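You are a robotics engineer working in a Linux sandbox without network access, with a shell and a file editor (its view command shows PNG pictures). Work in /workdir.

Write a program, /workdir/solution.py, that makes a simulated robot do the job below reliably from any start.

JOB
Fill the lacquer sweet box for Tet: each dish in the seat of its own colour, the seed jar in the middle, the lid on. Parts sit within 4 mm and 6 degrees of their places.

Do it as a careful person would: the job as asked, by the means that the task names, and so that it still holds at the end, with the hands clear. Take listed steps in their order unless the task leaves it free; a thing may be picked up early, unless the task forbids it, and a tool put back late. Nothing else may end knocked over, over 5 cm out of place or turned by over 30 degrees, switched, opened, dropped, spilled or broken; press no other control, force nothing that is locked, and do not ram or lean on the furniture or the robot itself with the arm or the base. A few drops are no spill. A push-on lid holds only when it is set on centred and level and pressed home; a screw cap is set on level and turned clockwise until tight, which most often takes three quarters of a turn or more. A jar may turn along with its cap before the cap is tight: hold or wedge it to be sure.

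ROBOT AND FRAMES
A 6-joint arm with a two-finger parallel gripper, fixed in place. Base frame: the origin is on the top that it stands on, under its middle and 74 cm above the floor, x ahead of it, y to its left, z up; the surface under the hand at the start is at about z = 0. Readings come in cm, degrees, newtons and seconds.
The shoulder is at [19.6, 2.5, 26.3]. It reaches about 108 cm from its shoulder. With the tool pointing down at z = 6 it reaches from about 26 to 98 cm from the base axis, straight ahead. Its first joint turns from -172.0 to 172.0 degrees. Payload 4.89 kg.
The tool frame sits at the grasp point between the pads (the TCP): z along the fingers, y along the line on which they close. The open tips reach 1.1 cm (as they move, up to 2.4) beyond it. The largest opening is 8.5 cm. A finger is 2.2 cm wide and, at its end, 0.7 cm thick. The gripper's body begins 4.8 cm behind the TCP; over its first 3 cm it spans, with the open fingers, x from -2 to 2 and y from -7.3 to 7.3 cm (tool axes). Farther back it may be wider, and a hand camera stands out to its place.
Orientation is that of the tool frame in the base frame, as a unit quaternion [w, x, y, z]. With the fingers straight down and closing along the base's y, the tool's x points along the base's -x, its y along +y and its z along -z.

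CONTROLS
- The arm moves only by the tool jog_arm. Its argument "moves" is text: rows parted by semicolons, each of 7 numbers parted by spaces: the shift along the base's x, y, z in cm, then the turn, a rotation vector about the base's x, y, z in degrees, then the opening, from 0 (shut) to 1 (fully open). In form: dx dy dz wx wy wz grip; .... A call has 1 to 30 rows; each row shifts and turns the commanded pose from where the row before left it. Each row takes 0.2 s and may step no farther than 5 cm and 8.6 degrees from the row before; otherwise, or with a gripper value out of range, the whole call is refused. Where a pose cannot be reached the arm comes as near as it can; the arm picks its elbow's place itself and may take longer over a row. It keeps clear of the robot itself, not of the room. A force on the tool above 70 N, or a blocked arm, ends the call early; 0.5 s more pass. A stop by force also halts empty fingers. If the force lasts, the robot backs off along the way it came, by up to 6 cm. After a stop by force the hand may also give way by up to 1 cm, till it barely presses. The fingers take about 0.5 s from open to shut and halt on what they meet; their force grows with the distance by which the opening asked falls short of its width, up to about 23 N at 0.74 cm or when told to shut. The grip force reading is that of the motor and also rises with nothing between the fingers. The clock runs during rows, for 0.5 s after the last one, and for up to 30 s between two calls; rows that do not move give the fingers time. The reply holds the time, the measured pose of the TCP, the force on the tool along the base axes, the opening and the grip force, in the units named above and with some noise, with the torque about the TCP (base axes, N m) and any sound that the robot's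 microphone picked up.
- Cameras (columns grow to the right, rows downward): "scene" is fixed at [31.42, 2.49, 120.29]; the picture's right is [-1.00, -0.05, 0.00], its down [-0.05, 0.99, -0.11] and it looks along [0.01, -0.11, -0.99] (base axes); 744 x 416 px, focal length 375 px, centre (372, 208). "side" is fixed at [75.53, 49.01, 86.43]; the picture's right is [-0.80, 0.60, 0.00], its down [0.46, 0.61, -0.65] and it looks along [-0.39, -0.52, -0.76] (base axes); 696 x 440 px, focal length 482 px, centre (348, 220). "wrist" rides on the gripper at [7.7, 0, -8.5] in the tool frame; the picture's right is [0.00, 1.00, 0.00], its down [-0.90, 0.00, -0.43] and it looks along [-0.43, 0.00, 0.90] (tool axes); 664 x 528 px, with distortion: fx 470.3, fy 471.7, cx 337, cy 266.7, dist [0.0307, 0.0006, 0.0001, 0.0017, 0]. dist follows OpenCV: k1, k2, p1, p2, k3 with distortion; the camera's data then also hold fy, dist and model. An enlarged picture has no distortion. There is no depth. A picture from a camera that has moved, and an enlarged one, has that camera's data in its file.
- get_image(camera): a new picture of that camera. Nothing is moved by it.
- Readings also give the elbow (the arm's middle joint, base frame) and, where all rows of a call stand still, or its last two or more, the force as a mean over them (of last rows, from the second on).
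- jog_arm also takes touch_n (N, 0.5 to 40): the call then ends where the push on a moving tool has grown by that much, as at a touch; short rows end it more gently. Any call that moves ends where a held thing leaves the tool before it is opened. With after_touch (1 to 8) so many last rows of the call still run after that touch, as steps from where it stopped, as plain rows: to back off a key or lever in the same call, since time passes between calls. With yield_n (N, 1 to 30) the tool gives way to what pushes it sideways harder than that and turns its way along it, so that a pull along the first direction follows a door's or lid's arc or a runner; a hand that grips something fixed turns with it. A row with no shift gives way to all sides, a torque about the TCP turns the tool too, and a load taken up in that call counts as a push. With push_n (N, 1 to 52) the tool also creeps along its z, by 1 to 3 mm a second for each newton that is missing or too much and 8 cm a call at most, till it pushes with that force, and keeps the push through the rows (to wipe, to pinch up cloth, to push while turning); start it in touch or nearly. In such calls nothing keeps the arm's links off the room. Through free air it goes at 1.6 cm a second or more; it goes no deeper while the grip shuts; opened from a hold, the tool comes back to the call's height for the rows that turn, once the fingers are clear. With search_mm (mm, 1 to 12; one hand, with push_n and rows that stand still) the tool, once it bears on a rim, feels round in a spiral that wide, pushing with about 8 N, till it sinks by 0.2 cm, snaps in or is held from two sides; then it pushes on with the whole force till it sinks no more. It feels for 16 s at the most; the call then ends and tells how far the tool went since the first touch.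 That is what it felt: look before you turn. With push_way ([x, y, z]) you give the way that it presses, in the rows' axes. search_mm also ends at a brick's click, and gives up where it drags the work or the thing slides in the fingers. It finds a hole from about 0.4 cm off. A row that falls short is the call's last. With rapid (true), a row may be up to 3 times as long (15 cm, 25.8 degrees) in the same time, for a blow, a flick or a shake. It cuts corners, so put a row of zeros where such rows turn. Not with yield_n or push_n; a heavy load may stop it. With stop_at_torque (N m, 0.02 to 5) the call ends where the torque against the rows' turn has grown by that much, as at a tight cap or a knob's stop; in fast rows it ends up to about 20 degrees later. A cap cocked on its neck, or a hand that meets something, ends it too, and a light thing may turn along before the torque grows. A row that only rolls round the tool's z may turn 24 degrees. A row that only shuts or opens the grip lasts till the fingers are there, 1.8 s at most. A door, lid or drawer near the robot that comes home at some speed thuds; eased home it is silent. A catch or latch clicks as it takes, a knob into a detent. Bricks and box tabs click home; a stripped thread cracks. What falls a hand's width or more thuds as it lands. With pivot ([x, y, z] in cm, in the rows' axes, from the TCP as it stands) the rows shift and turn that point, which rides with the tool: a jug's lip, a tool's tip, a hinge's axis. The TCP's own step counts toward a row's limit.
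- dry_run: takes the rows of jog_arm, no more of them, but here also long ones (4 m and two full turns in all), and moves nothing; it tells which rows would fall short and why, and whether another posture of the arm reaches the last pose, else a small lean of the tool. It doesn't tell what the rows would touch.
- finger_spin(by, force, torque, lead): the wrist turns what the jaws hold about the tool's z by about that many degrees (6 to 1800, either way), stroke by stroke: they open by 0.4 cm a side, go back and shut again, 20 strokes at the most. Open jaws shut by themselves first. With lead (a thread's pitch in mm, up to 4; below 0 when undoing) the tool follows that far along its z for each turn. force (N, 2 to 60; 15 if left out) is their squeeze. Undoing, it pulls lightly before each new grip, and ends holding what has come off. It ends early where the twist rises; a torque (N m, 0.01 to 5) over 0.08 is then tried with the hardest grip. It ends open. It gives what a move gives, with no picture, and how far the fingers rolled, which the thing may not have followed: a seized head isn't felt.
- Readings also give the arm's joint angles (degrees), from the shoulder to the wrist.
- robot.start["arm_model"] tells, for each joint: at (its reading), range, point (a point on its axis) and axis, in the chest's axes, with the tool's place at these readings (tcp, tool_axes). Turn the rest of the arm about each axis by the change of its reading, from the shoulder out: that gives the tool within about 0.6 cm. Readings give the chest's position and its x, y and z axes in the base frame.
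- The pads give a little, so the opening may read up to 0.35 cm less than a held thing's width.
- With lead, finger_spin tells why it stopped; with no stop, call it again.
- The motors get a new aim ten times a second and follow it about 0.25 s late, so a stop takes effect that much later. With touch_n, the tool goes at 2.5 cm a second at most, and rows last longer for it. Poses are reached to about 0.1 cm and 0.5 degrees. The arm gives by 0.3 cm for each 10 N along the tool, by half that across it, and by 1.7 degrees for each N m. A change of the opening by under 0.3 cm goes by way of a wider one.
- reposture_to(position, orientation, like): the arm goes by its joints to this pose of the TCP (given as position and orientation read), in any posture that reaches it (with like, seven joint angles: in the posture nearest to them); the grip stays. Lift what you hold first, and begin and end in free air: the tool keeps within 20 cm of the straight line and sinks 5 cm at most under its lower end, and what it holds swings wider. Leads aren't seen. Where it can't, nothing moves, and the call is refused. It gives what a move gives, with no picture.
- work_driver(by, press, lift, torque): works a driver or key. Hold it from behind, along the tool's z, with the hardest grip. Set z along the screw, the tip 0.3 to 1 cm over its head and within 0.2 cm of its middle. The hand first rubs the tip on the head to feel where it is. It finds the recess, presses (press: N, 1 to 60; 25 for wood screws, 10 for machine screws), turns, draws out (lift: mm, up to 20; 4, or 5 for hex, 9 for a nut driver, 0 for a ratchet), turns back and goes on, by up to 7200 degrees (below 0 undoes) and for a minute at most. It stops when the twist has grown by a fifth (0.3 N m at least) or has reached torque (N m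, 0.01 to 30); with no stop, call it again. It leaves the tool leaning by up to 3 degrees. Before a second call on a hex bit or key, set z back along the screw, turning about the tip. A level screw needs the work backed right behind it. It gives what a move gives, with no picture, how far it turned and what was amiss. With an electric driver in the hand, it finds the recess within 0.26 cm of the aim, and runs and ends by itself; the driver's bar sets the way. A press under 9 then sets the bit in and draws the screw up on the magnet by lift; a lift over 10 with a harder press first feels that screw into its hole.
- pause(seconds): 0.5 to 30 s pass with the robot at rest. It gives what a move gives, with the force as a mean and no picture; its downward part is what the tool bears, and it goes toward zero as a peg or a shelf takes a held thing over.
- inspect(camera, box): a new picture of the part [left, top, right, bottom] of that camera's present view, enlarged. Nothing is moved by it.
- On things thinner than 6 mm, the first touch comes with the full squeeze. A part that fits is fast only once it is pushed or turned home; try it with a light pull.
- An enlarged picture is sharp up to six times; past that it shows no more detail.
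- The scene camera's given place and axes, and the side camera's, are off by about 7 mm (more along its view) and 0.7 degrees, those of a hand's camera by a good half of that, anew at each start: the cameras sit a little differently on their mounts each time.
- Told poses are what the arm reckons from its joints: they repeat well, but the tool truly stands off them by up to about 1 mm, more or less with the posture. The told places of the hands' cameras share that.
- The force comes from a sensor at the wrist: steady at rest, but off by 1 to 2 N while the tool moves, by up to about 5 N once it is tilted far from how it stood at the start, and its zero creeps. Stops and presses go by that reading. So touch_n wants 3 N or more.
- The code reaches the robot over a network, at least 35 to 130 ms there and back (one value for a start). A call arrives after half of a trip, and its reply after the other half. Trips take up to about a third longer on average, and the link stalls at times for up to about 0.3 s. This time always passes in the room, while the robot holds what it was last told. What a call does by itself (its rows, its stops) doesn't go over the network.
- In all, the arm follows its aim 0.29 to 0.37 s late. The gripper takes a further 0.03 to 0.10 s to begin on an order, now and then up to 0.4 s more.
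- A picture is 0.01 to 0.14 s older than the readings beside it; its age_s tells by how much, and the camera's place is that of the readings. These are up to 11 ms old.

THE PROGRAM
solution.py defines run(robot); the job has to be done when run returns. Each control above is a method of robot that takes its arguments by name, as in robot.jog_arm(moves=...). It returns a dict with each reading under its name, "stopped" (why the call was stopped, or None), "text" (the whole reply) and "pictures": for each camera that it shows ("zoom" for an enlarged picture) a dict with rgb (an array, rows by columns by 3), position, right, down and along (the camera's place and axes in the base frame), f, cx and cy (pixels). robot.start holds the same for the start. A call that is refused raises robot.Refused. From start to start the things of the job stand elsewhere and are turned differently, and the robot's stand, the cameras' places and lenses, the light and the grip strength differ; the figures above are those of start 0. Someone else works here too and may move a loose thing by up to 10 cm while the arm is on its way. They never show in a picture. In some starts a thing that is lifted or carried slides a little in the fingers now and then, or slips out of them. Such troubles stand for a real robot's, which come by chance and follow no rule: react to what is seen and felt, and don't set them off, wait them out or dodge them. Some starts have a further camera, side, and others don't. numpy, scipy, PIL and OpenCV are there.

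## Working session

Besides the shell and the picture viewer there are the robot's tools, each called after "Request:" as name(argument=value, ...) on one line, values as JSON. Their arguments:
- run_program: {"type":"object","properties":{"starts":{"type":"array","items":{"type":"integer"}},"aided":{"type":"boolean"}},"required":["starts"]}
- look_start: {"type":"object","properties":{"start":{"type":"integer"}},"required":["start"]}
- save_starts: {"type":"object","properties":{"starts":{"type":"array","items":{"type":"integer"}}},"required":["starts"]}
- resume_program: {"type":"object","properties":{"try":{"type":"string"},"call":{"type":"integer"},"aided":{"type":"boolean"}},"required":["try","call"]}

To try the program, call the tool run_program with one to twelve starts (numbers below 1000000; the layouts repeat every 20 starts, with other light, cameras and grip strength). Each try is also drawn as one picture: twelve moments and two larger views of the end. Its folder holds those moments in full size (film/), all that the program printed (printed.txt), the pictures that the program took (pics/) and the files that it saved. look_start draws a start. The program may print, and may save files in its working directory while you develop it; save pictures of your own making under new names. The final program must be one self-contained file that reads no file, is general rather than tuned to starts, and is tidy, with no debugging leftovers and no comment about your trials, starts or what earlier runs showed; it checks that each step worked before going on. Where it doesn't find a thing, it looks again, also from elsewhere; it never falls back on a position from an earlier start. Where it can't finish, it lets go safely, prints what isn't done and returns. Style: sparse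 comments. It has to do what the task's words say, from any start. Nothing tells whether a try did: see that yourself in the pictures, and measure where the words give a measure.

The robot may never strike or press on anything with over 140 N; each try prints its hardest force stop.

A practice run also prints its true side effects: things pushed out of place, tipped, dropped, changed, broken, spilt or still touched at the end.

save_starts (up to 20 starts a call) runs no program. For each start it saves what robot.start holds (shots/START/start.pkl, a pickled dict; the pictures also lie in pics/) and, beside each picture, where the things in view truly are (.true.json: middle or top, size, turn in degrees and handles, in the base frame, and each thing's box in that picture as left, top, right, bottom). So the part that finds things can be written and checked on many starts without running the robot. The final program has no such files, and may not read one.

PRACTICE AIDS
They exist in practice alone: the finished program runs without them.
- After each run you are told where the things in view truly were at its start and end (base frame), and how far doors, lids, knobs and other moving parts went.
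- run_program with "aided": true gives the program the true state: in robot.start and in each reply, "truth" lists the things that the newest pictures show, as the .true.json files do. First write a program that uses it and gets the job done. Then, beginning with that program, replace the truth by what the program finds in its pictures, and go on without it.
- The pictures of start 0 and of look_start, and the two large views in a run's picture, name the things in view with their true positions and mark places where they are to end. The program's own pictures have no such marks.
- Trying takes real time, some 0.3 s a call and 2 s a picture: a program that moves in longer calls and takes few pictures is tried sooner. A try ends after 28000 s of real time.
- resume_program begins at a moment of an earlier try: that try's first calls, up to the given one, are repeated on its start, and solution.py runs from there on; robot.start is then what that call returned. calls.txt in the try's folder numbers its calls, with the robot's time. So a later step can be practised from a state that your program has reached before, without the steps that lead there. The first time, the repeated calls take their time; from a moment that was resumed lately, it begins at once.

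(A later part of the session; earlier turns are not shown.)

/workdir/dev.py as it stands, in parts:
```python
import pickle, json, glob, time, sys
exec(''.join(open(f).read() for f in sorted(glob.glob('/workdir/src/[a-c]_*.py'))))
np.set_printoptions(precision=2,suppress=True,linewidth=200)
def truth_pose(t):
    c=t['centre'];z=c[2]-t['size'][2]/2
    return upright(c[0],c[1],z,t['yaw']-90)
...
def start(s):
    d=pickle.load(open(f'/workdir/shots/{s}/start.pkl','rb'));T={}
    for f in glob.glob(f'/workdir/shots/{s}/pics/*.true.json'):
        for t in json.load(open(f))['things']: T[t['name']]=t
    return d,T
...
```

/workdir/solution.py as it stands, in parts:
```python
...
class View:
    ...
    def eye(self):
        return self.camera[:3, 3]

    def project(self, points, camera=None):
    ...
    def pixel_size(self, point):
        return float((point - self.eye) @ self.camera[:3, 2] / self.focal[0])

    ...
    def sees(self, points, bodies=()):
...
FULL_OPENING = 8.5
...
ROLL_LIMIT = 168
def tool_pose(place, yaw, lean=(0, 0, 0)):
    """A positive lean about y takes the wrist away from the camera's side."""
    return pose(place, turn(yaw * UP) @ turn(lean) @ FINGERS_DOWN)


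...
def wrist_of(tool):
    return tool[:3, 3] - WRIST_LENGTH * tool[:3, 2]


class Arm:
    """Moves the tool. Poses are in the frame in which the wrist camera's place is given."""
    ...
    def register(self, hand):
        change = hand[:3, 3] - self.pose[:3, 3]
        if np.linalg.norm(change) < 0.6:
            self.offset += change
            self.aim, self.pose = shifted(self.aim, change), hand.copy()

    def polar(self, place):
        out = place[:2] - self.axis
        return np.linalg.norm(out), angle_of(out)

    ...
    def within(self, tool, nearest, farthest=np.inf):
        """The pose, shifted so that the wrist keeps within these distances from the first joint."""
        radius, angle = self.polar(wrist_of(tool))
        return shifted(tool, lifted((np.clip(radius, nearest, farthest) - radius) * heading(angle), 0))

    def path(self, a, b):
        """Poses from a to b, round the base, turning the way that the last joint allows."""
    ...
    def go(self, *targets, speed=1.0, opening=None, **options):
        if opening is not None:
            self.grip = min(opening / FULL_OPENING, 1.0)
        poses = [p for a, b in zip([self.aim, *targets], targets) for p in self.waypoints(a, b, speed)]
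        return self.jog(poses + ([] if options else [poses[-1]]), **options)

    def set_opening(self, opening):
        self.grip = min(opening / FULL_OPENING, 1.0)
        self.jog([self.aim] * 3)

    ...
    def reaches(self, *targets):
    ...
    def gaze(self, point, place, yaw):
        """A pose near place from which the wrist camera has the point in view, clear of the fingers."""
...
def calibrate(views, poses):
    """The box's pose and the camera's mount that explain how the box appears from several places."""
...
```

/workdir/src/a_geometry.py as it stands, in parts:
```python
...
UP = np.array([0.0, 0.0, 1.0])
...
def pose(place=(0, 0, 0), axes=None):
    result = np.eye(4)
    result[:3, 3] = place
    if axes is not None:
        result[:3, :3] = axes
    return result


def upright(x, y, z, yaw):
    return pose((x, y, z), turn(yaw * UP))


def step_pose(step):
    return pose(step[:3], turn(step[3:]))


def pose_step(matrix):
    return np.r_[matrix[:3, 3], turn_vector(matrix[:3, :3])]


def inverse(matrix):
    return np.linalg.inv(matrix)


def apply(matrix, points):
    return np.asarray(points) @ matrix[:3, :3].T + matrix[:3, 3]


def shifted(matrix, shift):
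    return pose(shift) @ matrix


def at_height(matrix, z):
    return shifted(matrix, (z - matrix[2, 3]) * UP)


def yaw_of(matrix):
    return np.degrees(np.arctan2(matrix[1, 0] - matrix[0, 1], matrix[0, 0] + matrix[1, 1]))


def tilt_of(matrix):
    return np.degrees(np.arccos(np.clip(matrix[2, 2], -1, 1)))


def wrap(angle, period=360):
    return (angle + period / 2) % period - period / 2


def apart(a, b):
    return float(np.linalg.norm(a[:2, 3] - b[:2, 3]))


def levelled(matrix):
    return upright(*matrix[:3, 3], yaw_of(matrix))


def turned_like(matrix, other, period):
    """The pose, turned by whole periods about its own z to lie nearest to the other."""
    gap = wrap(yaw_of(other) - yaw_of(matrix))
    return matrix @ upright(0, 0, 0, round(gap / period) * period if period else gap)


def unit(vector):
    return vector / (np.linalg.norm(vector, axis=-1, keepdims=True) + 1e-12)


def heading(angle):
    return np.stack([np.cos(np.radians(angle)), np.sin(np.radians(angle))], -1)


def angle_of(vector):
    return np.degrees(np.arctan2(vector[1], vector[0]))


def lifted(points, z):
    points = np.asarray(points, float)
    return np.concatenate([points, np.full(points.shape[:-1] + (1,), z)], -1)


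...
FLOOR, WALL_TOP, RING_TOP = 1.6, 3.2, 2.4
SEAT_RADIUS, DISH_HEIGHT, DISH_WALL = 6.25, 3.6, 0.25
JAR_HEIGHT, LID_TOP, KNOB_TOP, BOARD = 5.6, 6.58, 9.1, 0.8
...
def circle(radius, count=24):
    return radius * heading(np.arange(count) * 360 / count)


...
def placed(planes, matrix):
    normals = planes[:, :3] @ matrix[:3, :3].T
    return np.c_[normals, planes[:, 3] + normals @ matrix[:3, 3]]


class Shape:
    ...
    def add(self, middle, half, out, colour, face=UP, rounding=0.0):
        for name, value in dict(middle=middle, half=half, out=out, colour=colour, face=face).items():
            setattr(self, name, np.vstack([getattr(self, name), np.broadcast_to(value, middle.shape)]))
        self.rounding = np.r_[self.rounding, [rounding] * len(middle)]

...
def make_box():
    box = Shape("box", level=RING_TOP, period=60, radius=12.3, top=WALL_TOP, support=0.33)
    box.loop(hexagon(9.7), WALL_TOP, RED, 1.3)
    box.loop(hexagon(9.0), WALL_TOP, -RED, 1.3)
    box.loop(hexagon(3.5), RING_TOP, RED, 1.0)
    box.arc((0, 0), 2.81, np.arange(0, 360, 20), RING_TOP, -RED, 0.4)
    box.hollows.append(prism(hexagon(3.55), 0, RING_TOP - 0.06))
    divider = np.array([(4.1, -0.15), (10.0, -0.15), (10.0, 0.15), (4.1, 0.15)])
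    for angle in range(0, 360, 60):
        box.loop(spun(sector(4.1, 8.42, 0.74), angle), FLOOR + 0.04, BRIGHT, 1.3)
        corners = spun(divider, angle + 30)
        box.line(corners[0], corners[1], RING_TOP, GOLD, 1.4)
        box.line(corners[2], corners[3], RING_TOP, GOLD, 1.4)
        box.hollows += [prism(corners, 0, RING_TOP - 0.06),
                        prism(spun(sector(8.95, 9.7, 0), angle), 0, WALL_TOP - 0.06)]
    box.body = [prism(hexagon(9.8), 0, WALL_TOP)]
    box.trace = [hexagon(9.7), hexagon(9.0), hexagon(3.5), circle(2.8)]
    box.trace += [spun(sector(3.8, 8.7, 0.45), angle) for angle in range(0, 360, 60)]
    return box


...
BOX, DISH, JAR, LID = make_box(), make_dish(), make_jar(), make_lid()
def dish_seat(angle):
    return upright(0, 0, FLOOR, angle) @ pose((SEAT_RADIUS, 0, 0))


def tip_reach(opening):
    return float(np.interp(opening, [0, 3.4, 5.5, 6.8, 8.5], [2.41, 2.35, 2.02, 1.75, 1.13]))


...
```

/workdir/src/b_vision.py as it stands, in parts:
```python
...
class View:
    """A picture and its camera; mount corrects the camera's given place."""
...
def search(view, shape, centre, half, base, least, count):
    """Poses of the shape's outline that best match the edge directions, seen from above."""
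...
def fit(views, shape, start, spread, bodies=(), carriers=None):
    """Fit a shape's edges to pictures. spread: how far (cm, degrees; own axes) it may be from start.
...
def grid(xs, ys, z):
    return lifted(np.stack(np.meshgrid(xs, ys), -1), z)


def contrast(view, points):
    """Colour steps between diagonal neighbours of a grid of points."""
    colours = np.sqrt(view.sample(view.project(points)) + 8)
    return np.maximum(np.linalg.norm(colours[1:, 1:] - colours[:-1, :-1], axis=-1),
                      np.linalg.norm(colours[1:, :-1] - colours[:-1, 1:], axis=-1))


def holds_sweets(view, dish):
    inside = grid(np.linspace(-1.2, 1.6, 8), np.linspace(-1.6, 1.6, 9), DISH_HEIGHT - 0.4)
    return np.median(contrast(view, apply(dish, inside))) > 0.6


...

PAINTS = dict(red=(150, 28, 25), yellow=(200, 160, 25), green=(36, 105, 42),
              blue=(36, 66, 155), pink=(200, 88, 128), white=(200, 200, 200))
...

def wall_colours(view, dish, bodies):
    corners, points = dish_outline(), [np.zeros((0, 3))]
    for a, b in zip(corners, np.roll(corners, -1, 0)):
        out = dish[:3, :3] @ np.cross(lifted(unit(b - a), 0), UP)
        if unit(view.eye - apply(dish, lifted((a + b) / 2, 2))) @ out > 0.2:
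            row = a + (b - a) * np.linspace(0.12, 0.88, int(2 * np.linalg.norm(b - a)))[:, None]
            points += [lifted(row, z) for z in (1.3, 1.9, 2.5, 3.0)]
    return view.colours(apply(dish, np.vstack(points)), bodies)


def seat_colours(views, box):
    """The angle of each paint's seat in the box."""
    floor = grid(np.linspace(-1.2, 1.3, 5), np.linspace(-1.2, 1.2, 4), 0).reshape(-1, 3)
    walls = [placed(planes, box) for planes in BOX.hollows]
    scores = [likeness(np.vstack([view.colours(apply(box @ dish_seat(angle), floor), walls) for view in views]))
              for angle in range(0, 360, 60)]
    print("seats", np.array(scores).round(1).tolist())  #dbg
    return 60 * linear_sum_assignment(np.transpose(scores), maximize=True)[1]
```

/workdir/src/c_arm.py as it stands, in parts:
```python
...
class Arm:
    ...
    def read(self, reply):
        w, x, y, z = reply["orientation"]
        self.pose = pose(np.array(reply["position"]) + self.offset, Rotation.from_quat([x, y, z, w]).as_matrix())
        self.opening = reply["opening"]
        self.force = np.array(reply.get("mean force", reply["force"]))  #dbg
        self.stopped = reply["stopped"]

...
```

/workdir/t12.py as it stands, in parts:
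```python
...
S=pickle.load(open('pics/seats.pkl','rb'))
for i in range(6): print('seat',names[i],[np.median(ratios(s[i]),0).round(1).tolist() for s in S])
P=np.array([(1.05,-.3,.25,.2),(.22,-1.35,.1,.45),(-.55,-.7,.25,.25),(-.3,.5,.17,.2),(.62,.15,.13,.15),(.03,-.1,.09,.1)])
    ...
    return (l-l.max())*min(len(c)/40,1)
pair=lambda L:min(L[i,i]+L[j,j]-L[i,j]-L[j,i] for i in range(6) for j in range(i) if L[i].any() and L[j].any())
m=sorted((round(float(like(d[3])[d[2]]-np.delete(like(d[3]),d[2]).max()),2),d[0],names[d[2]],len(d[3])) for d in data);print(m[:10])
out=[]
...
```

```bash
cd /workdir && python3 - <<'E'
s=open('src/b_vision.py').read()
a=s.index("PAINTS = dict(");b=s.index("def wall_colours")
s=s[:a]+'''# Mean and spread of log(red / green) and log(blue / green).
PAINTS = dict(red=(0.9, -0.25, 0.25, 0.2), yellow=(0.2, -1.3, 0.1, 0.5), green=(-0.5, -0.68, 0.25, 0.25),
              blue=(-0.3, 0.45, 0.17, 0.16), pink=(0.57, 0.17, 0.15, 0.12), white=(0.0, -0.08, 0.08, 0.1))


def likeness(samples):
    """Log-likelihood of each paint; glare makes any of them look white."""
    if len(samples) < 8:
        return np.zeros(len(PAINTS))
    logs = np.log(samples + 3)
    mean, spread = np.hsplit(np.array(list(PAINTS.values())), 2)
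    gaps = ((logs[:, None, ::2] - logs[:, None, 1:2] - mean) / spread) ** 2
    odds = (1 + gaps.sum(-1) / 2) ** -2 / spread.prod(1)
    scores = np.log(odds + 0.15 * odds[:, -1:]).mean(0)
    return (scores - scores.max()) * min(len(samples) / 40, 1)


'''+s[b:]
s=s.replace('''    print("seats", np.array(scores).round(1).tolist())  #dbg\n''','')
open('src/b_vision.py','w').write(s)
t=open('t12.py').read().replace("pair=lambda","like=likeness\npair=lambda").replace("for i in range(6): print('seat'","if 0: print('seat'")
open('t12.py','w').write(t)
E
python3 t12.py | tail -3
cat > t13.py <<'E'
from dev import *
for s in range(20):
    d,T=start(s);tb=truth_pose(T['lacquer sweet box']);out=[]
    for cam in ('scene','side','wrist'):
        v=View(d['pictures'][cam],opening=8.5 if cam=='wrist' else None);t0=time.time()
        c=search(v,BOX,np.array([36.,0]),75,0,.25,3)
        out.append(cam+' '+' '.join(('*' if apart(p,tb)<5 else '')+'%.2f/%.2f'%(sc,fit([v],BOX,p,(.6,.6,1.5,1,1,2)).support) for sc,p in c))
    print(s,' | '.join(o.ljust(38) for o in out))
E
python3 t13.py
```

```text
[(-1.37, 101, 'red', 76), (-0.4, 107, 'pink', 48), (0.23, 8, 'pink', 48), (0.3, 115, 'green', 124), (0.53, 4, 'pink', 76), (0.99, 101, 'green', 124), (1.01, 16, 'pink', 76), (1.03, 109, 'blue', 48), (1.11, 13, 'blue', 48), (1.12, 3, 'white', 76)]
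[6.7  8.02 4.56 5.69 7.35 8.55 5.21 4.94 5.77 8.05 0.64 3.74 2.08 3.02 4.7  2.26 5.08 5.48]
[5.32 4.18 4.53 4.84 3.37 3.07 4.41 3.72 4.75 4.32]
0 scene *0.64/0.42 0.27/0.11 0.25/0.10   | side *0.76/0.50 0.44/0.16 0.29/0.14    | wrist                                 
1 scene *0.79/0.57 0.27/0.05 0.25/0.11   | side *0.76/0.55 0.32/0.16              | wrist                                 
2 scene 0.36/0.20 *0.31/0.33             | side *0.70/0.46                        | wrist *0.26/0.48                      
3 scene *0.73/0.51 0.39/0.20 0.28/0.06   | side *0.75/0.52 0.37/0.13 0.26/0.10    | wrist *0.80/0.55                      
4 scene *0.63/0.45 0.31/0.16 0.26/0.10   | side *0.77/0.45 0.28/0.09 0.27/0.08    | wrist *0.44/0.51                      
5 scene *0.77/0.48 0.34/0.15             | side *0.72/0.42 0.33/0.15 0.28/0.08    | wrist *0.42/0.35                      
6 scene *0.48/0.37 0.35/0.21 0.25/0.09   | side *0.74/0.50 0.29/0.09              | wrist                                 
7 scene *0.65/0.50 0.27/0.06 0.27/0.09   | side *0.77/0.50 0.43/0.16 0.27/0.04    | wrist                                 
8 scene *0.79/0.53 0.39/0.17             | side *0.74/0.49 0.39/0.19 0.30/0.13    | wrist                                 
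9 scene *0.75/0.47 0.33/0.10 0.27/0.13   | side *0.76/0.56 0.32/0.07 0.29/0.14    | wrist                                 
10 scene *0.38/0.32 0.35/0.23 0.26/0.04   | side *0.73/0.41 0.30/0.13 0.29/0.12    | wrist *0.37/0.51                      
11 scene *0.78/0.59 0.33/0.15             | side *0.78/0.56 0.42/0.18              | wrist                                 
12 scene *0.46/0.33 0.35/0.14 0.26/0.09   | side *0.77/0.55 0.33/0.18 0.27/0.14    | wrist *0.43/0.53                      
13 scene *0.80/0.60 0.30/0.09 0.27/0.14   | side *0.78/0.41 0.32/0.15 0.29/0.10    | wrist                                 
14 scene *0.78/0.54 0.32/0.16 0.28/0.08   | side *0.78/0.51 0.35/0.21 0.25/0.10    | wrist                                 
15 scene *0.71/0.59 0.35/0.18 0.28/0.12   | side *0.71/0.51 0.41/0.14 0.31/0.14    | wrist *0.47/0.60                      
16 scene *0.80/0.55 0.28/0.13 0.27/0.10   | side *0.76/0.48 0.39/0.22 0.28/0.10    | wrist                                 
17 scene *0.34/0.27 0.29/0.13 0.25/0.11   | side *0.74/0.42 0.30/0.14 0.25/0.11    | wrist                                 
18 scene *0.76/0.60 0.45/0.14             | side *0.71/0.45 0.39/0.22 0.31/0.06    | wrist *0.27/0.22                      
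19 scene *0.76/0.56 0.35/0.20 0.27/0.11   | side *0.76/0.57 0.43/0.15 0.28/0.11    | wrist *0.28/0.53                      
```

```bash
cd /workdir && cat > src/d_table.py <<'E'


# ---------------------------------------------------------------- what stands where

NEEDED = {DISH: len(PAINTS), JAR: 1, LID: 1}


class Setback(Exception):
    """A step did not work; the robot recovers and looks again."""


def require(condition, why):
    if not condition:
        raise Setback(why)


@dataclass(eq=False)
class Thing:
    shape: Shape
    pose: np.ndarray
    home: np.ndarray = None     # where it last stood level on the table
    seat: np.ndarray = None     # its pose in the box, once it sits there
    paint: int = None
    tint: np.ndarray = field(default_factory=lambda: np.zeros(len(PAINTS)))
    tried: list = field(default_factory=list)
    setbacks: int = 0

    def __str__(self):
        return self.shape.name if self.paint is None else f"{list(PAINTS)[self.paint]} {self.shape.name}"


def settle(views, shape, guess, bodies=(), tilt=4):
    """Fit a part that rests somewhere; it counts as level unless the pictures show otherwise."""
    yaw = 3 * bool(shape.period)
    free = fit(views, shape, guess, (0.4, 0.4, 0.4 + tilt / 20, tilt, tilt, yaw), bodies)
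    level = max((fit(views, shape, levelled(start), (0.3, 0.3, 0.4, 0, 0, yaw), bodies)
                 for start in (free.pose, guess)), key=lambda found: found.support)
    return free if tilt_of(free.pose) > 2.5 and free.support > level.support + 0.08 else level


class Table:
    """Finds the box and the parts and keeps track of them."""

    def __init__(self, robot, arm):
        self.robot, self.arm = robot, arm
        self.fixed = [name for name in robot.start["pictures"] if name != "wrist"]
        self.mount, self.box, self.seats = np.eye(4), None, None
        self.things, self.visited, self.surveys = [], [], 0

    def view_of(self, picture, camera):
        if camera != "wrist":
            return View(picture, name=camera)
        return View(picture, self.mount, self.arm.opening)

    def look(self, camera="wrist"):
        view = self.view_of(self.robot.get_image(camera=camera)["pictures"][camera], camera)
        if camera == "wrist":
            self.arm.register(view.hand)
        return view

    def enlarge(self, view, shape, matrix):
        point = apply(matrix, shape.top / 2 * UP)
        if view.pixel_size(point) < 0.075:
            return view
        middle, half = view.project(point), (shape.radius + 3) / view.pixel_size(point)
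        box = np.clip(np.r_[middle - half, middle + half], 0, 2 * view.rgb.shape[1::-1]).round().astype(int)
        try:
            return self.view_of(self.robot.inspect(camera=view.name, box=box.tolist())["pictures"]["zoom"], view.name)
        except self.robot.Refused:
            return view

    def all(self, shape):
        return [thing for thing in self.things if thing.shape is shape]

    def seated(self, shape):
        return [thing for thing in self.all(shape) if thing.seat is not None]

    def bodies(self, without=None):
        return [placed(planes, thing.pose) for thing in self.things if thing is not without
                for planes in thing.shape.body]

    def covered(self):
        return any(apart(lid.pose, self.box) < 16 for lid in self.all(LID))

    def outside(self, point):
        """How far a point lies outside the area in which parts have stood, which is free of furniture."""
        corners = np.vstack([self.arm.axis, self.box[:2, 3] + circle(20), *self.visited])
        return -cv2.pointPolygonTest(cv2.convexHull(corners.astype(np.float32)), point[:2].tolist(), True)

    def cruise(self, a, b, load=None):
        """A height that clears what stands near the way from a to b."""
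        way = [self.arm.path(a, b)(share) for share in np.linspace(0, 1, 12)]
        reach = 15 + (load.shape.radius if load else 5)
        tops = [thing.pose[2, 3] + thing.shape.top for thing in self.things
                if thing is not load and min(apart(thing.pose, p) for p in way) < reach]
        return max([FLOOR + DISH_HEIGHT, *tops]) + 1.3

    def travel(self, target, opening=FULL_OPENING):
        start = self.arm.aim
        z = max(self.cruise(start, target) + 4, min(start[2, 3], target[2, 3]))
        if start[2, 3] < z - 0.5:
            self.arm.go(at_height(start, z))
        self.arm.go(at_height(start, z), at_height(target, z), target, opening=opening)
        require(not self.arm.stopped, "the arm was stopped on its way")

    def look_at(self, point, way, back, z):
        """Look at a point along a heading, from that far back."""
        self.travel(self.arm.gaze(point, lifted(point[:2] - back * heading(way), z), way))
        return self.look()

    # the box

    def spot_box(self, view, centre, half, bodies=()):
        found = [fit([self.enlarge(view, BOX, guess)], BOX, guess, (0.6, 0.6, 1.0, 1, 1, 2), bodies)
                 for _, guess in search(view, BOX, centre, half, 0, 0.25, 3)]
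        return max((f for f in found if f.support > BOX.support and f.seen > 0.2),
                   key=lambda f: f.support * f.seen, default=None)

    def find_box(self):
        arm = self.arm
        bearing, z = arm.bearing(arm.pose[:3, 3]), max(arm.pose[2, 3], 25)
        for swing in (None, -25, 25, -50, 50):
            if swing:
                way = bearing + swing * np.copysign(1, bearing)
                self.travel(tool_pose(lifted(arm.axis + 40 * heading(way + 18), z), way))
            for camera in [*self.fixed, "wrist"]:
                found = self.spot_box(self.look(camera), arm.axis + (30, 0), 75)
                if found and self.measure_box(at_height(levelled(found.pose), 0)):
                    return
        raise Setback("the box was not found")

    def measure_box(self, box):
        """Look at the box from all round, which also shows how the camera sits on the hand."""
        arm = self.arm
        above = lifted(box[:2, 3], max(arm.pose[2, 3], 22))
        self.travel(arm.within(tool_pose(above, arm.bearing(above) + np.clip(arm.roll(arm.pose), -140, 140)), 33))
        for _ in range(3):
            views, poses = [], []
            for roll, back, z in ((0, 0, 22), (-130, -9, 20), (-90, 7, 15), (90, 7, 15), (130, -9, 20)):
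                view = self.look_at(box[:3, 3] + 2 * UP, arm.bearing(box[:3, 3]) + roll, back, z)
                found = self.spot_box(view, box[:2, 3], 13)
                if found:
                    box = turned_like(found.pose, box, BOX.period)
                    views.append(view)
                    poses.append(box)
                elif not views:
                    return False
            box, mount, error = calibrate(views, poses)
            print("calibrated", len(views), pose_step(box), pose_step(mount), round(error, 2))  #dbg
            if len(views) > 3 and error < 1.0:
                for view in views:
                    view.camera = view.given @ mount
                self.mount, self.box, self.seats = mount, box, seat_colours(views, box)
                return True
        return False

    def follow_box(self, view):
        """Measure the box anew; what sits in it goes with it."""
        spread = (0.25, 0.25, 0, 0, 0, 0.6)
        found = fit([view], BOX, self.box, spread, self.bodies())
        print("      box %.2f %.2f" % (found.support, found.seen), pose_step(inverse(self.box) @ found.pose)[[0, 1, 5]])  #dbg
        if found.support < BOX.support:
            found = self.spot_box(view, self.box[:2, 3], 13)
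            require(found, "the box is not where it was")
            guess = at_height(levelled(turned_like(found.pose, self.box, BOX.period)), self.box[2, 3])
            found = fit([view], BOX, guess, spread)
        self.box = found.pose
        for thing in self.things:
            if thing.seat is not None:
                thing.pose = self.box @ thing.seat

    def sits(self, view, thing, seat, tolerance):
        goal, shape = self.box @ seat, thing.shape
        found = settle([view], shape, goal, self.bodies(thing))
        miss = pose_step(inverse(goal) @ found.pose)
        print("      sits", thing, "%.2f %.2f" % (found.support, found.seen), miss)  #dbg
        there = found.support > 0.85 * shape.support and (shape is not DISH or holds_sweets(view, found.pose))
        good = there and np.abs(miss[:3]).max() < tolerance and np.abs(miss[3:]).max() < 12 * tolerance
        thing.seat, thing.pose = (seat, goal) if good else (None, found.pose if there else goal)
        return good

    def review_box(self, tool=None):
        """Check the box and what should be in it; what seems amiss gets a second look."""
        doubted = [(thing, thing.seat) for thing in self.things if thing.seat is not None]
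        for roll in (0, 90, -90):
            if roll or tool is None:
                view = self.look_at(self.box[:3, 3] + 3 * UP, self.arm.bearing(self.box[:3, 3]) + roll, 0, 19)
            else:
                self.travel(tool)
                view = self.look()
            self.follow_box(view)
            doubted = [(thing, seat) for thing, seat in doubted if not self.sits(view, thing, seat, 0.5)]
            if not doubted:
                return
        raise Setback("not in its seat: " + ", ".join(str(thing) for thing, _ in doubted))

    # the parts

    def detect(self, view, shape, centre, half, anyhow):
        """Fits of the shape near a place, the best first; anyhow also tries it tilted or on the box."""
        results = []
        for base in (BOARD / 2, 2.4, 4.4) if anyhow else (BOARD / 2,):
            for score, guess in search(view, shape, centre, half, base, 0.36 if anyhow else 0.5, 8):
                hidden = any(apart(guess, lid.pose) < 11 for lid in self.all(LID)) and shape is not LID
                if hidden or (apart(guess, self.box) < 11 and not anyhow):
                    continue
                if shape is DISH and not holds_sweets(view, guess):
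                    continue
                if any(apart(guess, found.pose) < 4.5 and score < other - 0.12 for other, found, _ in results):
                    continue
                close = self.enlarge(view, shape, guess)
                found = settle([close], shape, guess, tilt=12 if anyhow else 3)
                if found.support > shape.support and found.seen > 0.55:
                    results.append((score, found, close))
        kept = []
        for _, found, close in sorted(results, key=lambda r: -r[0] / 2 - r[1].support):
            if all(apart(found.pose, other.pose) > 4.5 for other, _ in kept):
                kept.append((found, close))
        return kept

    def observe(self, view, shape, centre, half, anyhow=False):
        """Bring the things near a place up to date, and return those that were seen."""
        seen = []
        for found, close in self.detect(view, shape, centre, half, anyhow):
            if any(apart(found.pose, thing.pose) < 2.5 and abs(found.pose[2, 3] - thing.pose[2, 3]) < 2
                   for thing in self.seated(shape)):
                continue
            near = [thing for thing in self.all(shape) if thing.seat is None and thing not in seen
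                    and apart(found.pose, thing.pose) < 4.5]
            thing = min(near, key=lambda t: apart(found.pose, t.pose), default=Thing(shape, found.pose))
            if not near:
                self.things.append(thing)
            if view.name == "wrist":
                self.note(thing, found.pose)
            seen.append((thing, close)[0])
            if shape is DISH and view.name == "wrist":
                thing.tint = thing.tint + likeness(wall_colours(close, found.pose, self.bodies(thing)))
        return seen

    def note(self, thing, matrix):
        thing.pose = matrix
        if apart(matrix, self.box) > BOX.radius + thing.shape.radius / 2 and tilt_of(matrix) < 2:
            thing.home = matrix
        self.visited.append(matrix[:2, 3])

    def survey(self):
        """Look all round the box, each time from other places."""
        out, z, offset = ((5, 34, 0), (15, 27, 30), (10, 38, 15))[self.surveys % 3]
        centre, front = self.box[:2, 3], self.arm.bearing(self.box[:3, 3])
        self.surveys += 1
        for index, roll in enumerate(np.arange(150, -180, -60) - offset):
            way = heading(front + roll)
            view = self.look_at(lifted(centre + (out + 24) * way, 3), front + roll, 24, z)
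            for shape in (LID, JAR, DISH):
                if shape is DISH or not self.all(shape):
                    self.observe(view, shape, centre + (out + 32) * way, 30)
            for camera in self.fixed if self.surveys > 1 and index in (1, 4) else ():
                view = self.look(camera)
                for shape in (LID, JAR, DISH):
                    if len(self.all(shape)) < NEEDED[shape]:
                        self.observe(view, shape, centre, 65)

    def revisit(self, thing):
        """Look closely at a thing, which may have been moved. Returns the view, or None if it is gone."""
        point = thing.pose[:3, 3] + 3 * UP
        inside = apart(thing.pose, self.box) < 14
        way = self.arm.bearing(point) if inside else angle_of(point - self.box[:3, 3])
        for swing, back, z, anyhow in ((0, 9, 19, inside), (30, 12, 23, True), (-30, 14, 26, True)):
            known = list(self.things)
            view = self.look_at(point, way + swing, back * (not inside), z + thing.shape.top - DISH_HEIGHT)
            seen = self.observe(view, thing.shape, point[:2], 16, anyhow)
            fresh = [other for other in seen if other not in known]
            if thing not in seen and fresh:
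                heir = min(fresh, key=lambda other: apart(other.pose, thing.pose))
                self.things.remove(heir)
                self.note(thing, heir.pose)
                thing.tint = thing.tint / 2 + heir.tint
            if thing in seen or fresh:
                return view
        self.things.remove(thing)
        return None

    def assign_paints(self):
        loose = [dish for dish in self.all(DISH) if dish.seat is None]
        free = sorted(set(range(len(PAINTS))) - {dish.paint for dish in self.seated(DISH)})
        for dish in loose:
            dish.paint = None
        scores = np.array([(dish.tint - dish.tint.max())[free] for dish in loose]).reshape(len(loose), len(free))
        for row, column in zip(*linear_sum_assignment(scores, maximize=True)):
            loose[row].paint = free[column]
        return [dish for dish in loose if dish.paint is not None]

    def is_bare(self, spot, radius):
        """Whether the table runs on without an edge from the box to all round the spot."""
        way = angle_of(spot - self.box[:2, 3])
        view = self.look_at(lifted(spot, 0), way, 5, 22)
        ticks = np.arange(-radius - 1, radius + 1.1, 0.4)
        points = apply(upright(*spot, 0, way), grid(ticks, ticks, 0))
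        inside = np.linalg.norm(points[1:, 1:, :2] - spot, axis=-1) < radius + 1
        steps = contrast(view, points)[inside]
        print("      bare", spot, np.percentile(steps, [50, 90, 98, 100]))  #dbg
        return view.sees(points[1:, 1:][inside]).all() and np.percentile(steps, 98) < 0.9
E
sed -i 's/seen.append((thing, close)\[0\])/seen.append(thing)/' src/d_table.py
cat > src/e_job.py <<'E'


# ---------------------------------------------------------------- the job

LEANS = (0, 10, -10, 18, -18, 25, 32, 39, 46)
NUDGES = ((0, 0), (0, 0), (0, 0.15), (0, -0.15), (0.13, 0), (-0.13, 0), (0.1, 0.3), (0.1, -0.3))
MOST_SETBACKS = 6


@dataclass
class Move:
    cost: float
    start: np.ndarray
    goal: np.ndarray
    grip: np.ndarray    # the tool's pose in the part's frame
    opening: float
    key: tuple


def grip_on(shape, side, lean):
    """The pads take the part across its x axis, centred on it, and the tool leans about that axis."""
    depth = min(shape.depth, shape.depth + 0.2 - 1.1 * np.sin(np.radians(abs(lean))))
    middle = tool_pose((0, 0, shape.top - depth / 2), side, (0, lean, 0))
    return middle @ pose((depth / 2 / np.cos(np.radians(lean)) - tip_reach(shape.width)) * UP)


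def hand_points(opening):
    pad, tip = opening / 2, tip_reach(opening)
    finger = [(pad, tip), (pad + 0.75, tip), (pad, tip - 1.5), (pad + 0.9, tip - 1.5), (pad + 2, tip - 3), (7.3, -4.8)]
    points = [(x, side * y, z) for x in (-1.1, 0, 1.1) for side in (1, -1) for y, z in finger]
    return np.array(points + [(x, y, z) for x in (-5.4, 9.7) for y in (-1.7, 1.7) for z in (-8, -11.8)])


def variants(matrix, shape):
    """The poses in which the part looks the same."""
    return [matrix @ upright(0, 0, 0, yaw) for yaw in range(0, 360, shape.period or 30)]


class Job:
    def __init__(self, robot):
        self.arm = Arm(robot)
        self.table = Table(robot, self.arm)
        self.load = self.held = None    # the thing in the hand, and its pose in the tool's frame
        self.blocked = []

    # planning

    def strain(self, tool, opening, bodies):
        """How awkward a pose of the hand is; infinite if it is out of the question."""
        wrist = wrist_of(tool)
        radius, roll = self.arm.polar(wrist)[0], abs(self.arm.roll(tool))
        if not 26.5 < radius < 94 or roll > ROLL_LIMIT:
            return np.inf
        points = apply(tool, hand_points(opening))
        room = min((points @ planes[:, :3].T - planes[:, 3]).max(1).min() for planes in bodies)
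        outside = self.table.outside(wrist)
        if room < 0.05 or outside > 2.5:
            return np.inf
        excess = [29.5 - radius, radius - 87, roll - 130, 0.6 - room, outside + 4,
                  self.table.outside(apply(tool, (9.7, 0, -9.5)))]
        return float(np.maximum(excess, 0) @ (4, 2, 0.2, 30, 4, 0.5) + 0.02 * roll)

    def moves(self, thing, start, goal):
        """Ways to take the thing from start to goal with one grip, the easiest first."""
        shape, moves = thing.shape, []
        bodies = self.table.bodies(thing) + [placed(BOX.body[0], self.table.box)]
        for side, lean, margin in itertools.product((90, -90) if shape is DISH else (90,), LEANS, (1.3, 0.7)):
            grip, opening = grip_on(shape, side, lean), shape.width + margin
            (first, a), (second, b) = (
                min(((self.strain(end @ grip, width, bodies), end) for end in variants(place, shape)),
                    key=lambda pair: pair[0])
                for place, width in ((start, opening), (goal, shape.width + 0.8)))
            cost = first + second + 0.5 * abs(lean) + 20 * (1.3 - margin) + 15 * thing.tried.count((side, lean))
            if cost < np.inf:
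                moves.append(Move(cost, a, b, grip, opening, (side, lean)))
        return sorted(moves, key=lambda move: move.cost)

    def reachable(self, moves):
        checked = set()
        for move in moves:
            if move.key not in checked and len(checked) < 10:
                checked.add(move.key)
                ends = [at_height(end, z) @ move.grip for end in (move.start, move.goal)
                        for z in (7, end[2, 3] - 0.5, 7)]
                if self.arm.reaches(*ends):
                    return move
        return None

    def detour(self, thing, goal):
        """A move to a bare spot on the table from which another grip takes the thing to its goal."""
        table, radius = self.table, thing.shape.radius
        front = self.arm.polar(table.box[:3, 3])[1]
        spots = [table.box[:2, 3] + (BOX.radius + radius + gap) * heading(front + swing)
                 for gap in (2.5, 7) for swing in sorted(range(-80, 81, 10), key=abs)]
        looked = []
        for spot in spots:
            crowded = any(np.linalg.norm(other.pose[:2, 3] - spot) < other.shape.radius + radius + 1.5
                          for other in table.things if other is not thing)
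            if crowded or len(looked) > 5 or any(np.linalg.norm(spot - other) < 5 for other in looked):
                continue
            routes = [(self.moves(thing, thing.pose, stop), self.moves(thing, stop, goal))
                      for stop in (upright(*spot, 0, yaw) for yaw in range(0, thing.shape.period or 1, 30))]
            routes = sorted((r for r in routes if all(r)), key=lambda r: r[0][0].cost + r[1][0].cost)
            if routes:
                looked.append(spot)
            if routes and table.is_bare(spot, radius):
                for first, second in routes[:3]:
                    move = self.reachable(second) and self.reachable(first)
                    if move:
                        return move
        return None

    # handling

    def check_hold(self):
        if abs(self.arm.opening - self.load.shape.width) > 0.5:
            thing, self.load = self.load, None
            thing.pose = at_height(levelled(self.arm.pose @ self.held), BOARD / 2)
            raise Setback(f"the {thing} slipped from the fingers")

    def carry(self, *places, **options):
        """Move the load through these poses of its own; False if the arm was stopped."""
        done = self.arm.go(*(place @ inverse(self.held) for place in places), **options)
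        self.check_hold()
        self.load.pose = self.arm.pose @ self.held
        return done

    def carry_over(self, goal):
        start = self.arm.pose @ self.held
        z = self.table.cruise(self.arm.pose, goal @ inverse(self.held), self.load)
        z += self.load.shape.radius * np.sin(np.radians(tilt_of(start)))
        require(self.carry(at_height(start, z), speed=0.35) and self.carry(at_height(goal, z), speed=0.7),
                f"the {self.load} could not be carried to its place")

    def check_load(self):
        """Look at how the load sits in the fingers."""
        view, shape = self.table.look(), self.load.shape
        yaw = 3 * (shape is LID)
        free = fit([view], shape, self.held, (0.15, 0.5, 0.6, 7, 1, yaw), carriers=[view.hand])
        rim = pose(shape.level * UP)
        change = pose_step(inverse(self.held @ rim) @ free.pose @ rim)
        slid = np.linalg.norm(change[:3]) > 0.3 or np.linalg.norm(change[3:]) > 3
        level = fit([view], shape, self.held, (0.15, 0.15, 0, 0, 0, yaw), carriers=[view.hand])
        print("      held %.2f %.2f" % (free.support, level.support), change, pose_step(inverse(self.held) @ level.pose)[[0, 1, 5]], self.arm.opening)  #dbg
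        require(free.support > 0.7 * shape.support, f"the {self.load} is not seen in the fingers")
        if slid and free.support > level.support:
            self.held = free.pose
        else:
            self.held = self.held @ step_pose(0.6 * pose_step(inverse(self.held) @ level.pose))
        self.load.pose = self.arm.pose @ self.held
        return view

    def pick(self, thing, move, earlier):
        arm, table, shape = self.arm, self.table, thing.shape
        tool = move.start @ move.grip
        z = max(table.cruise(tool, tool, thing), move.start[2, 3] + 4)
        hover = at_height(move.start, z) @ move.grip
        table.travel(arm.within(shifted(hover, 6 * lifted(unit((table.box - hover)[:2, 3]), 0)), 29), move.opening)
        thing.tried.append(move.key)
        require(arm.go(hover, touch_n=6), f"the way to the {thing} is blocked")

        view = table.look()
        found = settle([view], shape, move.start, table.bodies(thing))
        print("      near %.2f %.2f" % (found.support, found.seen), pose_step(inverse(move.start) @ found.pose))  #dbg
        if found.support < shape.support or apart(found.pose, move.start) > 1.2:
            thing.tried.pop()
            raise Setback(f"the {thing} is not where it was")
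        both = settle([earlier, view], shape, found.pose, table.bodies(thing))
        start = both.pose if both.support > found.support - 0.12 and apart(both.pose, found.pose) < 0.25 else found.pose
        print("      both %.2f" % both.support, pose_step(inverse(found.pose) @ both.pose), self.versus(thing, start))  #dbg
        table.note(thing, start)

        tool = start @ move.grip
        arm.go(tool @ pose(-0.5 * UP) if False else shifted(tool, (shape.depth + 1) * UP), speed=0.4)
        require(arm.go(tool, touch_n=5, speed=0.08), f"the fingers met something at the {thing}")
        arm.set_opening(0)
        if abs(arm.opening - shape.width) > 0.4:
            arm.set_opening(move.opening)
            raise Setback(f"the fingers did not close on the {thing}")
        self.load, self.held = thing, inverse(arm.pose) @ start
        self.held = pose((0, -apply(self.held, (shape.top - shape.depth / 2) * UP)[1], 0)) @ self.held

    def lower(self, goal):
        """Let the load down until it bears; returns how far above the goal it stopped."""
        self.carry(shifted(goal, -0.5 * UP), touch_n=4, speed=0.04)
        print("      down", pose_step(inverse(goal) @ self.load.pose), self.arm.force)  #dbg
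        return self.load.pose[2, 3] - goal[2, 3]

    def release(self):
        thing, self.load = self.load, None
        self.arm.set_opening(thing.shape.width + 0.8)
        self.arm.go(shifted(self.arm.aim, 5 * UP), speed=0.3)

    def set_down(self, goal):
        self.carry_over(goal)
        self.carry(shifted(goal, 1.8 * UP), touch_n=5)
        if not self.arm.stopped:
            self.lower(shifted(goal, -BOARD * UP))
        self.release()

    def insert(self, seat):
        thing, table = self.load, self.table

        def aim(nudge):
            view = self.check_load()
            if thing.shape is not LID:
                table.follow_box(view)
            return table.box @ seat @ pose((*nudge, 0))

        self.carry_over(table.box @ seat)
        over = self.load.pose[2, 3]
        for nudge in NUDGES:
            if self.load.pose[2, 3] > WALL_TOP + 1:
                goal = aim(nudge)
                self.carry(at_height(goal, over))
                if not self.carry(at_height(goal, WALL_TOP + 0.5), touch_n=4, speed=0.08):
                    self.carry(at_height(self.load.pose, over), speed=0.3)
                    continue
            goal = aim(nudge)
            self.carry(at_height(goal, WALL_TOP + 0.5))
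            if self.lower(goal) < 0.4:
                break
            self.carry(at_height(self.load.pose, WALL_TOP + 0.5), speed=0.2)
        else:
            raise Setback(f"the {thing} does not go into its place")
        if thing.shape is LID:
            self.carry(shifted(self.load.pose, -0.5 * UP), touch_n=8, speed=0.02)
            print("      press", pose_step(inverse(goal) @ self.load.pose), self.arm.force)  #dbg
        self.release()
        if thing.shape is LID:
            self.arm.go(shifted(self.arm.aim, 6 * UP))
        require(table.sits(table.look(), thing, seat, 0.35), f"the {thing} does not sit properly")

    # the order of work

    def seat_of(self, thing):
        return dish_seat(self.table.seats[thing.paint]) if thing.shape is DISH else pose(FLOOR * UP)

    def stage(self):
        return next((shape for shape, count in NEEDED.items() if len(self.table.seated(shape)) < count), None)

    def choose(self, shape):
        """The next thing to put in: of the dishes, the one whose seat is nearest to the robot."""
        table = self.table
        things = table.assign_paints() if shape is DISH else table.all(shape)
        return min((thing for thing in things if thing.setbacks < MOST_SETBACKS and thing not in self.blocked),
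                   key=lambda thing: self.arm.polar((table.box @ self.seat_of(thing))[:3, 3])[0], default=None)

    def put_in(self, thing):
        table, shape = self.table, thing.shape
        if shape is JAR:
            table.review_box()
        view = table.revisit(thing)
        print("==", thing, thing.tint.round(1), self.versus(thing, thing.pose))  #dbg
        if view is None or thing is not self.choose(shape):
            return
        goal = table.box @ self.seat_of(thing)
        direct = self.reachable(self.moves(thing, thing.pose, goal))
        move = direct or self.detour(thing, goal)
        if not move:
            self.blocked.append(thing)
            return
        print("   move", bool(direct), move.key, "cost %.0f" % move.cost, move.opening)  #dbg
        seat = inverse(table.box) @ move.goal
        if shape is LID and not table.covered():
            table.review_box(at_height(move.goal, 9) @ move.grip)
        self.pick(thing, move, view)
        if direct:
            self.insert(seat)
        else:
            self.set_down(move.goal)
        self.blocked.clear()

    def let_go(self):
        """Put the load back where it stood, or else down where it is, and raise the hand."""
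        try:
            if self.load and self.load.home is not None:
                self.set_down(turned_like(self.load.home, self.load.pose, self.load.shape.period))
        except Setback as why:
            print(why)
        if self.load:
            self.arm.go(shifted(self.arm.aim, -(self.arm.pose @ self.held)[2, 3] * UP), touch_n=4, speed=0.06)
            self.release()
        if self.arm.aim[2, 3] < 10.5:
            self.arm.go(at_height(self.arm.aim, 10.5), speed=0.4)

    def work(self):
        table, troubled = self.table, False
        table.find_box()
        for _ in range(60):
            shape, thing = self.stage(), None
            if shape is None:
                return
            try:
                if troubled and not table.covered():
                    troubled = False
                    table.review_box()
                if len(table.all(shape)) < NEEDED[shape] and table.surveys < 5:
                    table.survey()
                    print("survey", [(t.shape.name, self.versus(t, t.pose)[1][:3].round(1).tolist()) for t in table.things])  #dbg
                    continue
                for other in table.all(shape):
                    if len(table.all(shape)) > NEEDED[shape] and other.seat is None:
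                        table.revisit(other)
                thing = self.choose(shape)
                if thing is None:
                    return
                self.put_in(thing)
            except Setback as why:
                print(why)
                if thing:
                    thing.setbacks += 1
                troubled = True
                self.let_go()

    def finish(self):
        table = self.table
        self.let_go()
        if table.box is not None:
            above = lifted(table.box[:2, 3], 24)
            table.travel(self.arm.within(tool_pose(above, self.arm.bearing(above)), 33))

    def undone(self):
        seated = {dish.paint for dish in self.table.seated(DISH)}
        return ([f"{name} dish" for paint, name in enumerate(PAINTS) if paint not in seated]
                + [shape.name for shape in (JAR, LID) if not self.table.seated(shape)])

    def versus(self, thing, matrix):  #dbg
        truth = [t for t in getattr(self.arm.robot, "truth", {}).values() if thing.shape.name in t["name"]]  #dbg
        if not truth: return "", np.zeros(4)  #dbg
        t = min(truth, key=lambda t: np.hypot(*(t["centre"][:2] - matrix[:2, 3])))  #dbg
        return t["name"][:4], np.r_[apply(matrix, thing.shape.top / 2 * UP) - t["centre"], wrap(yaw_of(matrix) + 90 - t["yaw"], thing.shape.period or 1e-9)]  #dbg


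def run(robot):
    job = Job(robot)
    for part in (job.work, job.finish):
        try:
            part()
        except (Setback, robot.Refused) as why:
            print(why)
    undone = job.undone()
    print("Not in place: " + ", ".join(undone) if undone else "The box is filled and closed.")
E
sed -i 's/arm.go(tool @ pose(-0.5 \* UP) if False else shifted(tool, (shape.depth + 1) \* UP), speed=0.4)/arm.go(shifted(tool, (shape.depth + 1) * UP), speed=0.4)/' src/e_job.py
sed -i 's/support=0.33/support=0.3/' src/a_geometry.py
cat > devlog.py <<'E'

class Logged:
    def __init__(self, robot):
        self._r, self.start, self.Refused, self.log = robot, robot.start, robot.Refused, [("start", {}, robot.start)]
        self.truth = {t["name"]: t for t in robot.start.get("truth", [])}
    def __getattr__(self, name):
        def call(**kw):
            r = getattr(self._r, name)(**kw)
            self.log.append((name, kw, r))
            self.truth.update({t["name"]: t for t in r.get("truth", [])})
            if name == "jog_arm":
                extra = [l for l in r["text"].split("\n") if l.split(":")[0] not in ("time","position","orientation","force","torque","opening","gripper_force","joint angles","elbow","chest position","chest axes","mean force","joints allow a turn about the tool's z of")]
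                if extra: print("   [%d] t=%s" % (len(self.log)-1, r["time"]), r["position"], r["force"], r["opening"], " | ".join(e[:130] for e in extra))
            return r
        return call

_run, _print, _lines, _robot = run, print, [], []
def print(*a):
    line = " ".join(map(str, a))
    _lines.append("%3d %s" % (len(_robot[0].log) - 1, line))
    if not line.startswith((" ", "==", "survey", "calibrated")): _print(_lines[-1])
def run(robot):
    import pickle, time
    np.set_printoptions(precision=2, suppress=True, linewidth=200, legacy="1.25")
    logged = Logged(robot); _robot[:] = [logged]
    t0 = time.time()
    try:
        _run(logged)
    finally:
        _print("real %.0f s cpu %.0f s" % (time.time() - t0, time.process_time()))
        open("trace.txt", "w").write("\n".join(_lines) + "\n")
        pickle.dump(logged.log, open("log.pkl", "wb"))
E
cat > build.sh <<'E'
#!/bin/bash
# build.sh [final]
cd /workdir
if [ "$1" = final ]; then cat src/[a-e]_*.py | grep -v '#dbg$' | cat -s > /tmp/s.py; python3 - <<'P'
import re
s=''.join(open(f'/workdir/src/{f}').read() for f in sorted(__import__('os').listdir('/workdir/src')) if f.endswith('.py'))
s='\n'.join(l for l in s.split('\n') if not l.endswith('#dbg'))
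open('/workdir/solution.py','w').write(re.sub(r'\n{4,}','\n\n\n',s))
P
else cat src/[a-e]_*.py devlog.py > solution.py; fi
python3 -c "import solution"
E
chmod +x build.sh; ./build.sh; python3 -m pyflakes solution.py 2>&1 | head; df -h /workdir | tail -1; du -sh runs
```

```text
python3.13: No module named pyflakes
/dev/vda        252G  3.5G   78G   5% /
1.8G	runs
```

Request:
run_program(starts=[0,2,10], aided=true)

```text
start 0: the program ran to its end; ended at 940 s after 516 calls; force stops 0; side effects: none; picture: runs/011_start0/film.png
truly, at the start (base frame, cm): lacquer sweet box middle [33.0, -8.0, 1.6], turned 90.0 degrees; blue sweet dish middle [56.5, -59.2, 1.8], turned -116.0 degrees; red sweet dish middle [48.7, -44.9, 1.8], turned -127.0 degrees; white sweet dish middle [52.7, -23.8, 1.8], turned -98.0 degrees; green sweet dish middle [19.8, -32.0, 2.6], turned -14.0 degrees; pink sweet dish middle [17.5, -50.0, 2.6], turned -2.0 degrees; yellow sweet dish middle [32.0, -30.8, 2.6], turned 108.0 degrees; seed jar middle [51.8, 11.6, 2.8], turned 96.0 degrees; lacquer lid middle [31.6, 26.6, 5.4], turned 89.0 degrees; racket charging dock middle [7.0, -64.0, 30.1], turned -180.0 degrees; bamboo board middle [27.5, -40.8, 0.6], turned 85.0 degrees
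truly, at the end (base frame, cm): lacquer sweet box middle [33.0, -8.0, 1.6], turned 90.0 degrees; blue sweet dish middle [26.7, -8.1, 3.4], turned -90.0 degrees; red sweet dish middle [48.7, -44.9, 1.8], turned -127.0 degrees; white sweet dish middle [52.7, -23.8, 1.8], turned -98.0 degrees; green sweet dish middle [19.8, -32.0, 2.6], turned -14.0 degrees; pink sweet dish middle [17.5, -50.0, 2.6], turned -2.0 degrees; yellow sweet dish middle [32.0, -30.8, 2.6], turned 108.0 degrees; seed jar middle [51.8, 11.6, 2.8], turned 96.0 degrees; lacquer lid middle [31.6, 26.6, 5.4], turned 89.0 degrees; bamboo board middle [27.5, -40.8, 0.6], turned 85.0 degrees; bamboo board middle [30.4, 23.1, 0.6], turned 89.0 degrees
 81 the blue dish does not sit properly
516 Not in place: red dish, yellow dish, green dish, blue dish, pink dish, white dish, jar, lid
real 1364 s cpu 276 s

start 2: the program did not end by itself; ended at 7719 s after 4957 calls; force stops 0; side effects: none; picture: runs/011_start2/film.png
truly, at the start (base frame, cm): lacquer sweet box middle [35.4, -7.9, 1.6], turned 11.0 degrees; blue sweet dish middle [34.0, -50.9, 2.6], turned 94.0 degrees; red sweet dish middle [46.4, -35.9, 1.8], turned 82.0 degrees; white sweet dish middle [32.4, -29.9, 2.6], turned 94.0 degrees; green sweet dish middle [24.1, -53.0, 2.6], turned 152.0 degrees; pink sweet dish middle [24.7, -41.0, 2.6], turned 94.0 degrees; yellow sweet dish middle [18.5, -31.1, 2.6], turned 169.0 degrees; seed jar middle [47.7, 12.3, 2.8], turned -162.0 degrees; lacquer lid middle [27.2, 27.0, 5.4], turned 90.0 degrees; bamboo board middle [24.2, -41.0, 0.6], turned 94.0 degrees
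truly, at the end (base frame, cm): lacquer sweet box middle [35.3, -7.9, 1.6], turned 11.0 degrees; blue sweet dish middle [34.2, -1.7, 3.4], turned -169.0 degrees; red sweet dish middle [46.4, -35.9, 1.8], turned 82.0 degrees; white sweet dish middle [32.4, -29.9, 2.6], turned 94.0 degrees; green sweet dish middle [24.1, -53.0, 2.6], turned 152.0 degrees; pink sweet dish middle [29.3, -5.6, 3.4], turned -109.0 degrees; yellow sweet dish middle [18.5, -31.1, 2.6], turned 169.0 degrees; seed jar middle [47.7, 12.3, 2.8], turned -162.0 degrees; lacquer lid middle [27.2, 27.0, 5.4], turned 90.0 degrees; bamboo board middle [26.0, 23.5, 0.6], turned 90.0 degrees; bamboo board middle [24.2, -41.0, 0.6], turned 94.0 degrees
 69 the pink dish does not sit properly
117 the pink dish does not go into its place
168 the pink dish does not sit properly
199 the pink dish is not where it was
318 the box is not where it was
367 the box is not where it was
381 not in its seat: pink dish
465 the pink dish is not where it was
1141 the pink dish does not sit properly
1220 the fingers did not close on the pink dish
1593 the pink dish is not where it was
1950 the pink dish is not where it was
2488 the fingers did not close on the pink dish
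3932 the pink dish is not where it was

start 10: the program ran to its end; ended at 663 s after 319 calls; force stops 0; side effects: none; picture: runs/011_start10/film.png
truly, at the start (base frame, cm): lacquer sweet box middle [33.0, -3.0, 1.6], turned 90.0 degrees; blue sweet dish middle [50.9, -30.6, 1.8], turned -14.0 degrees; red sweet dish middle [28.9, -41.1, 2.6], turned -35.0 degrees; white sweet dish middle [37.2, -29.5, 2.6], turned 77.0 degrees; green sweet dish middle [46.4, -46.3, 1.8], turned -131.0 degrees; pink sweet dish middle [16.8, -41.7, 2.6], turned 99.0 degrees; yellow sweet dish middle [22.2, -27.2, 2.6], turned 132.0 degrees; seed jar middle [49.2, 3.2, 2.8], turned 172.0 degrees; lacquer lid middle [34.1, 32.0, 5.4], turned 8.0 degrees; bamboo board middle [27.1, -35.7, 0.6], turned 81.0 degrees
truly, at the end (base frame, cm): lacquer sweet box middle [33.0, -3.0, 1.6], turned 90.0 degrees; blue sweet dish middle [26.7, -3.0, 3.4], turned -90.0 degrees; red sweet dish middle [28.9, -41.1, 2.6], turned -35.0 degrees; white sweet dish middle [37.2, -29.5, 2.6], turned 77.0 degrees; green sweet dish middle [46.4, -46.3, 1.8], turned -131.0 degrees; pink sweet dish middle [16.8, -41.7, 2.6], turned 99.0 degrees; yellow sweet dish middle [22.2, -27.2, 2.6], turned 132.0 degrees; seed jar middle [49.2, 3.2, 2.8], turned 172.0 degrees; lacquer lid middle [34.1, 32.0, 5.4], turned 8.0 degrees; bamboo board middle [31.0, 28.5, 0.6], turned 90.0 degrees; bamboo board middle [27.1, -35.7, 0.6], turned 81.0 degrees
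 80 the blue dish does not sit properly
319 Not in place: red dish, yellow dish, green dish, blue dish, pink dish, white dish, jar, lid
real 891 s cpu 190 s
```

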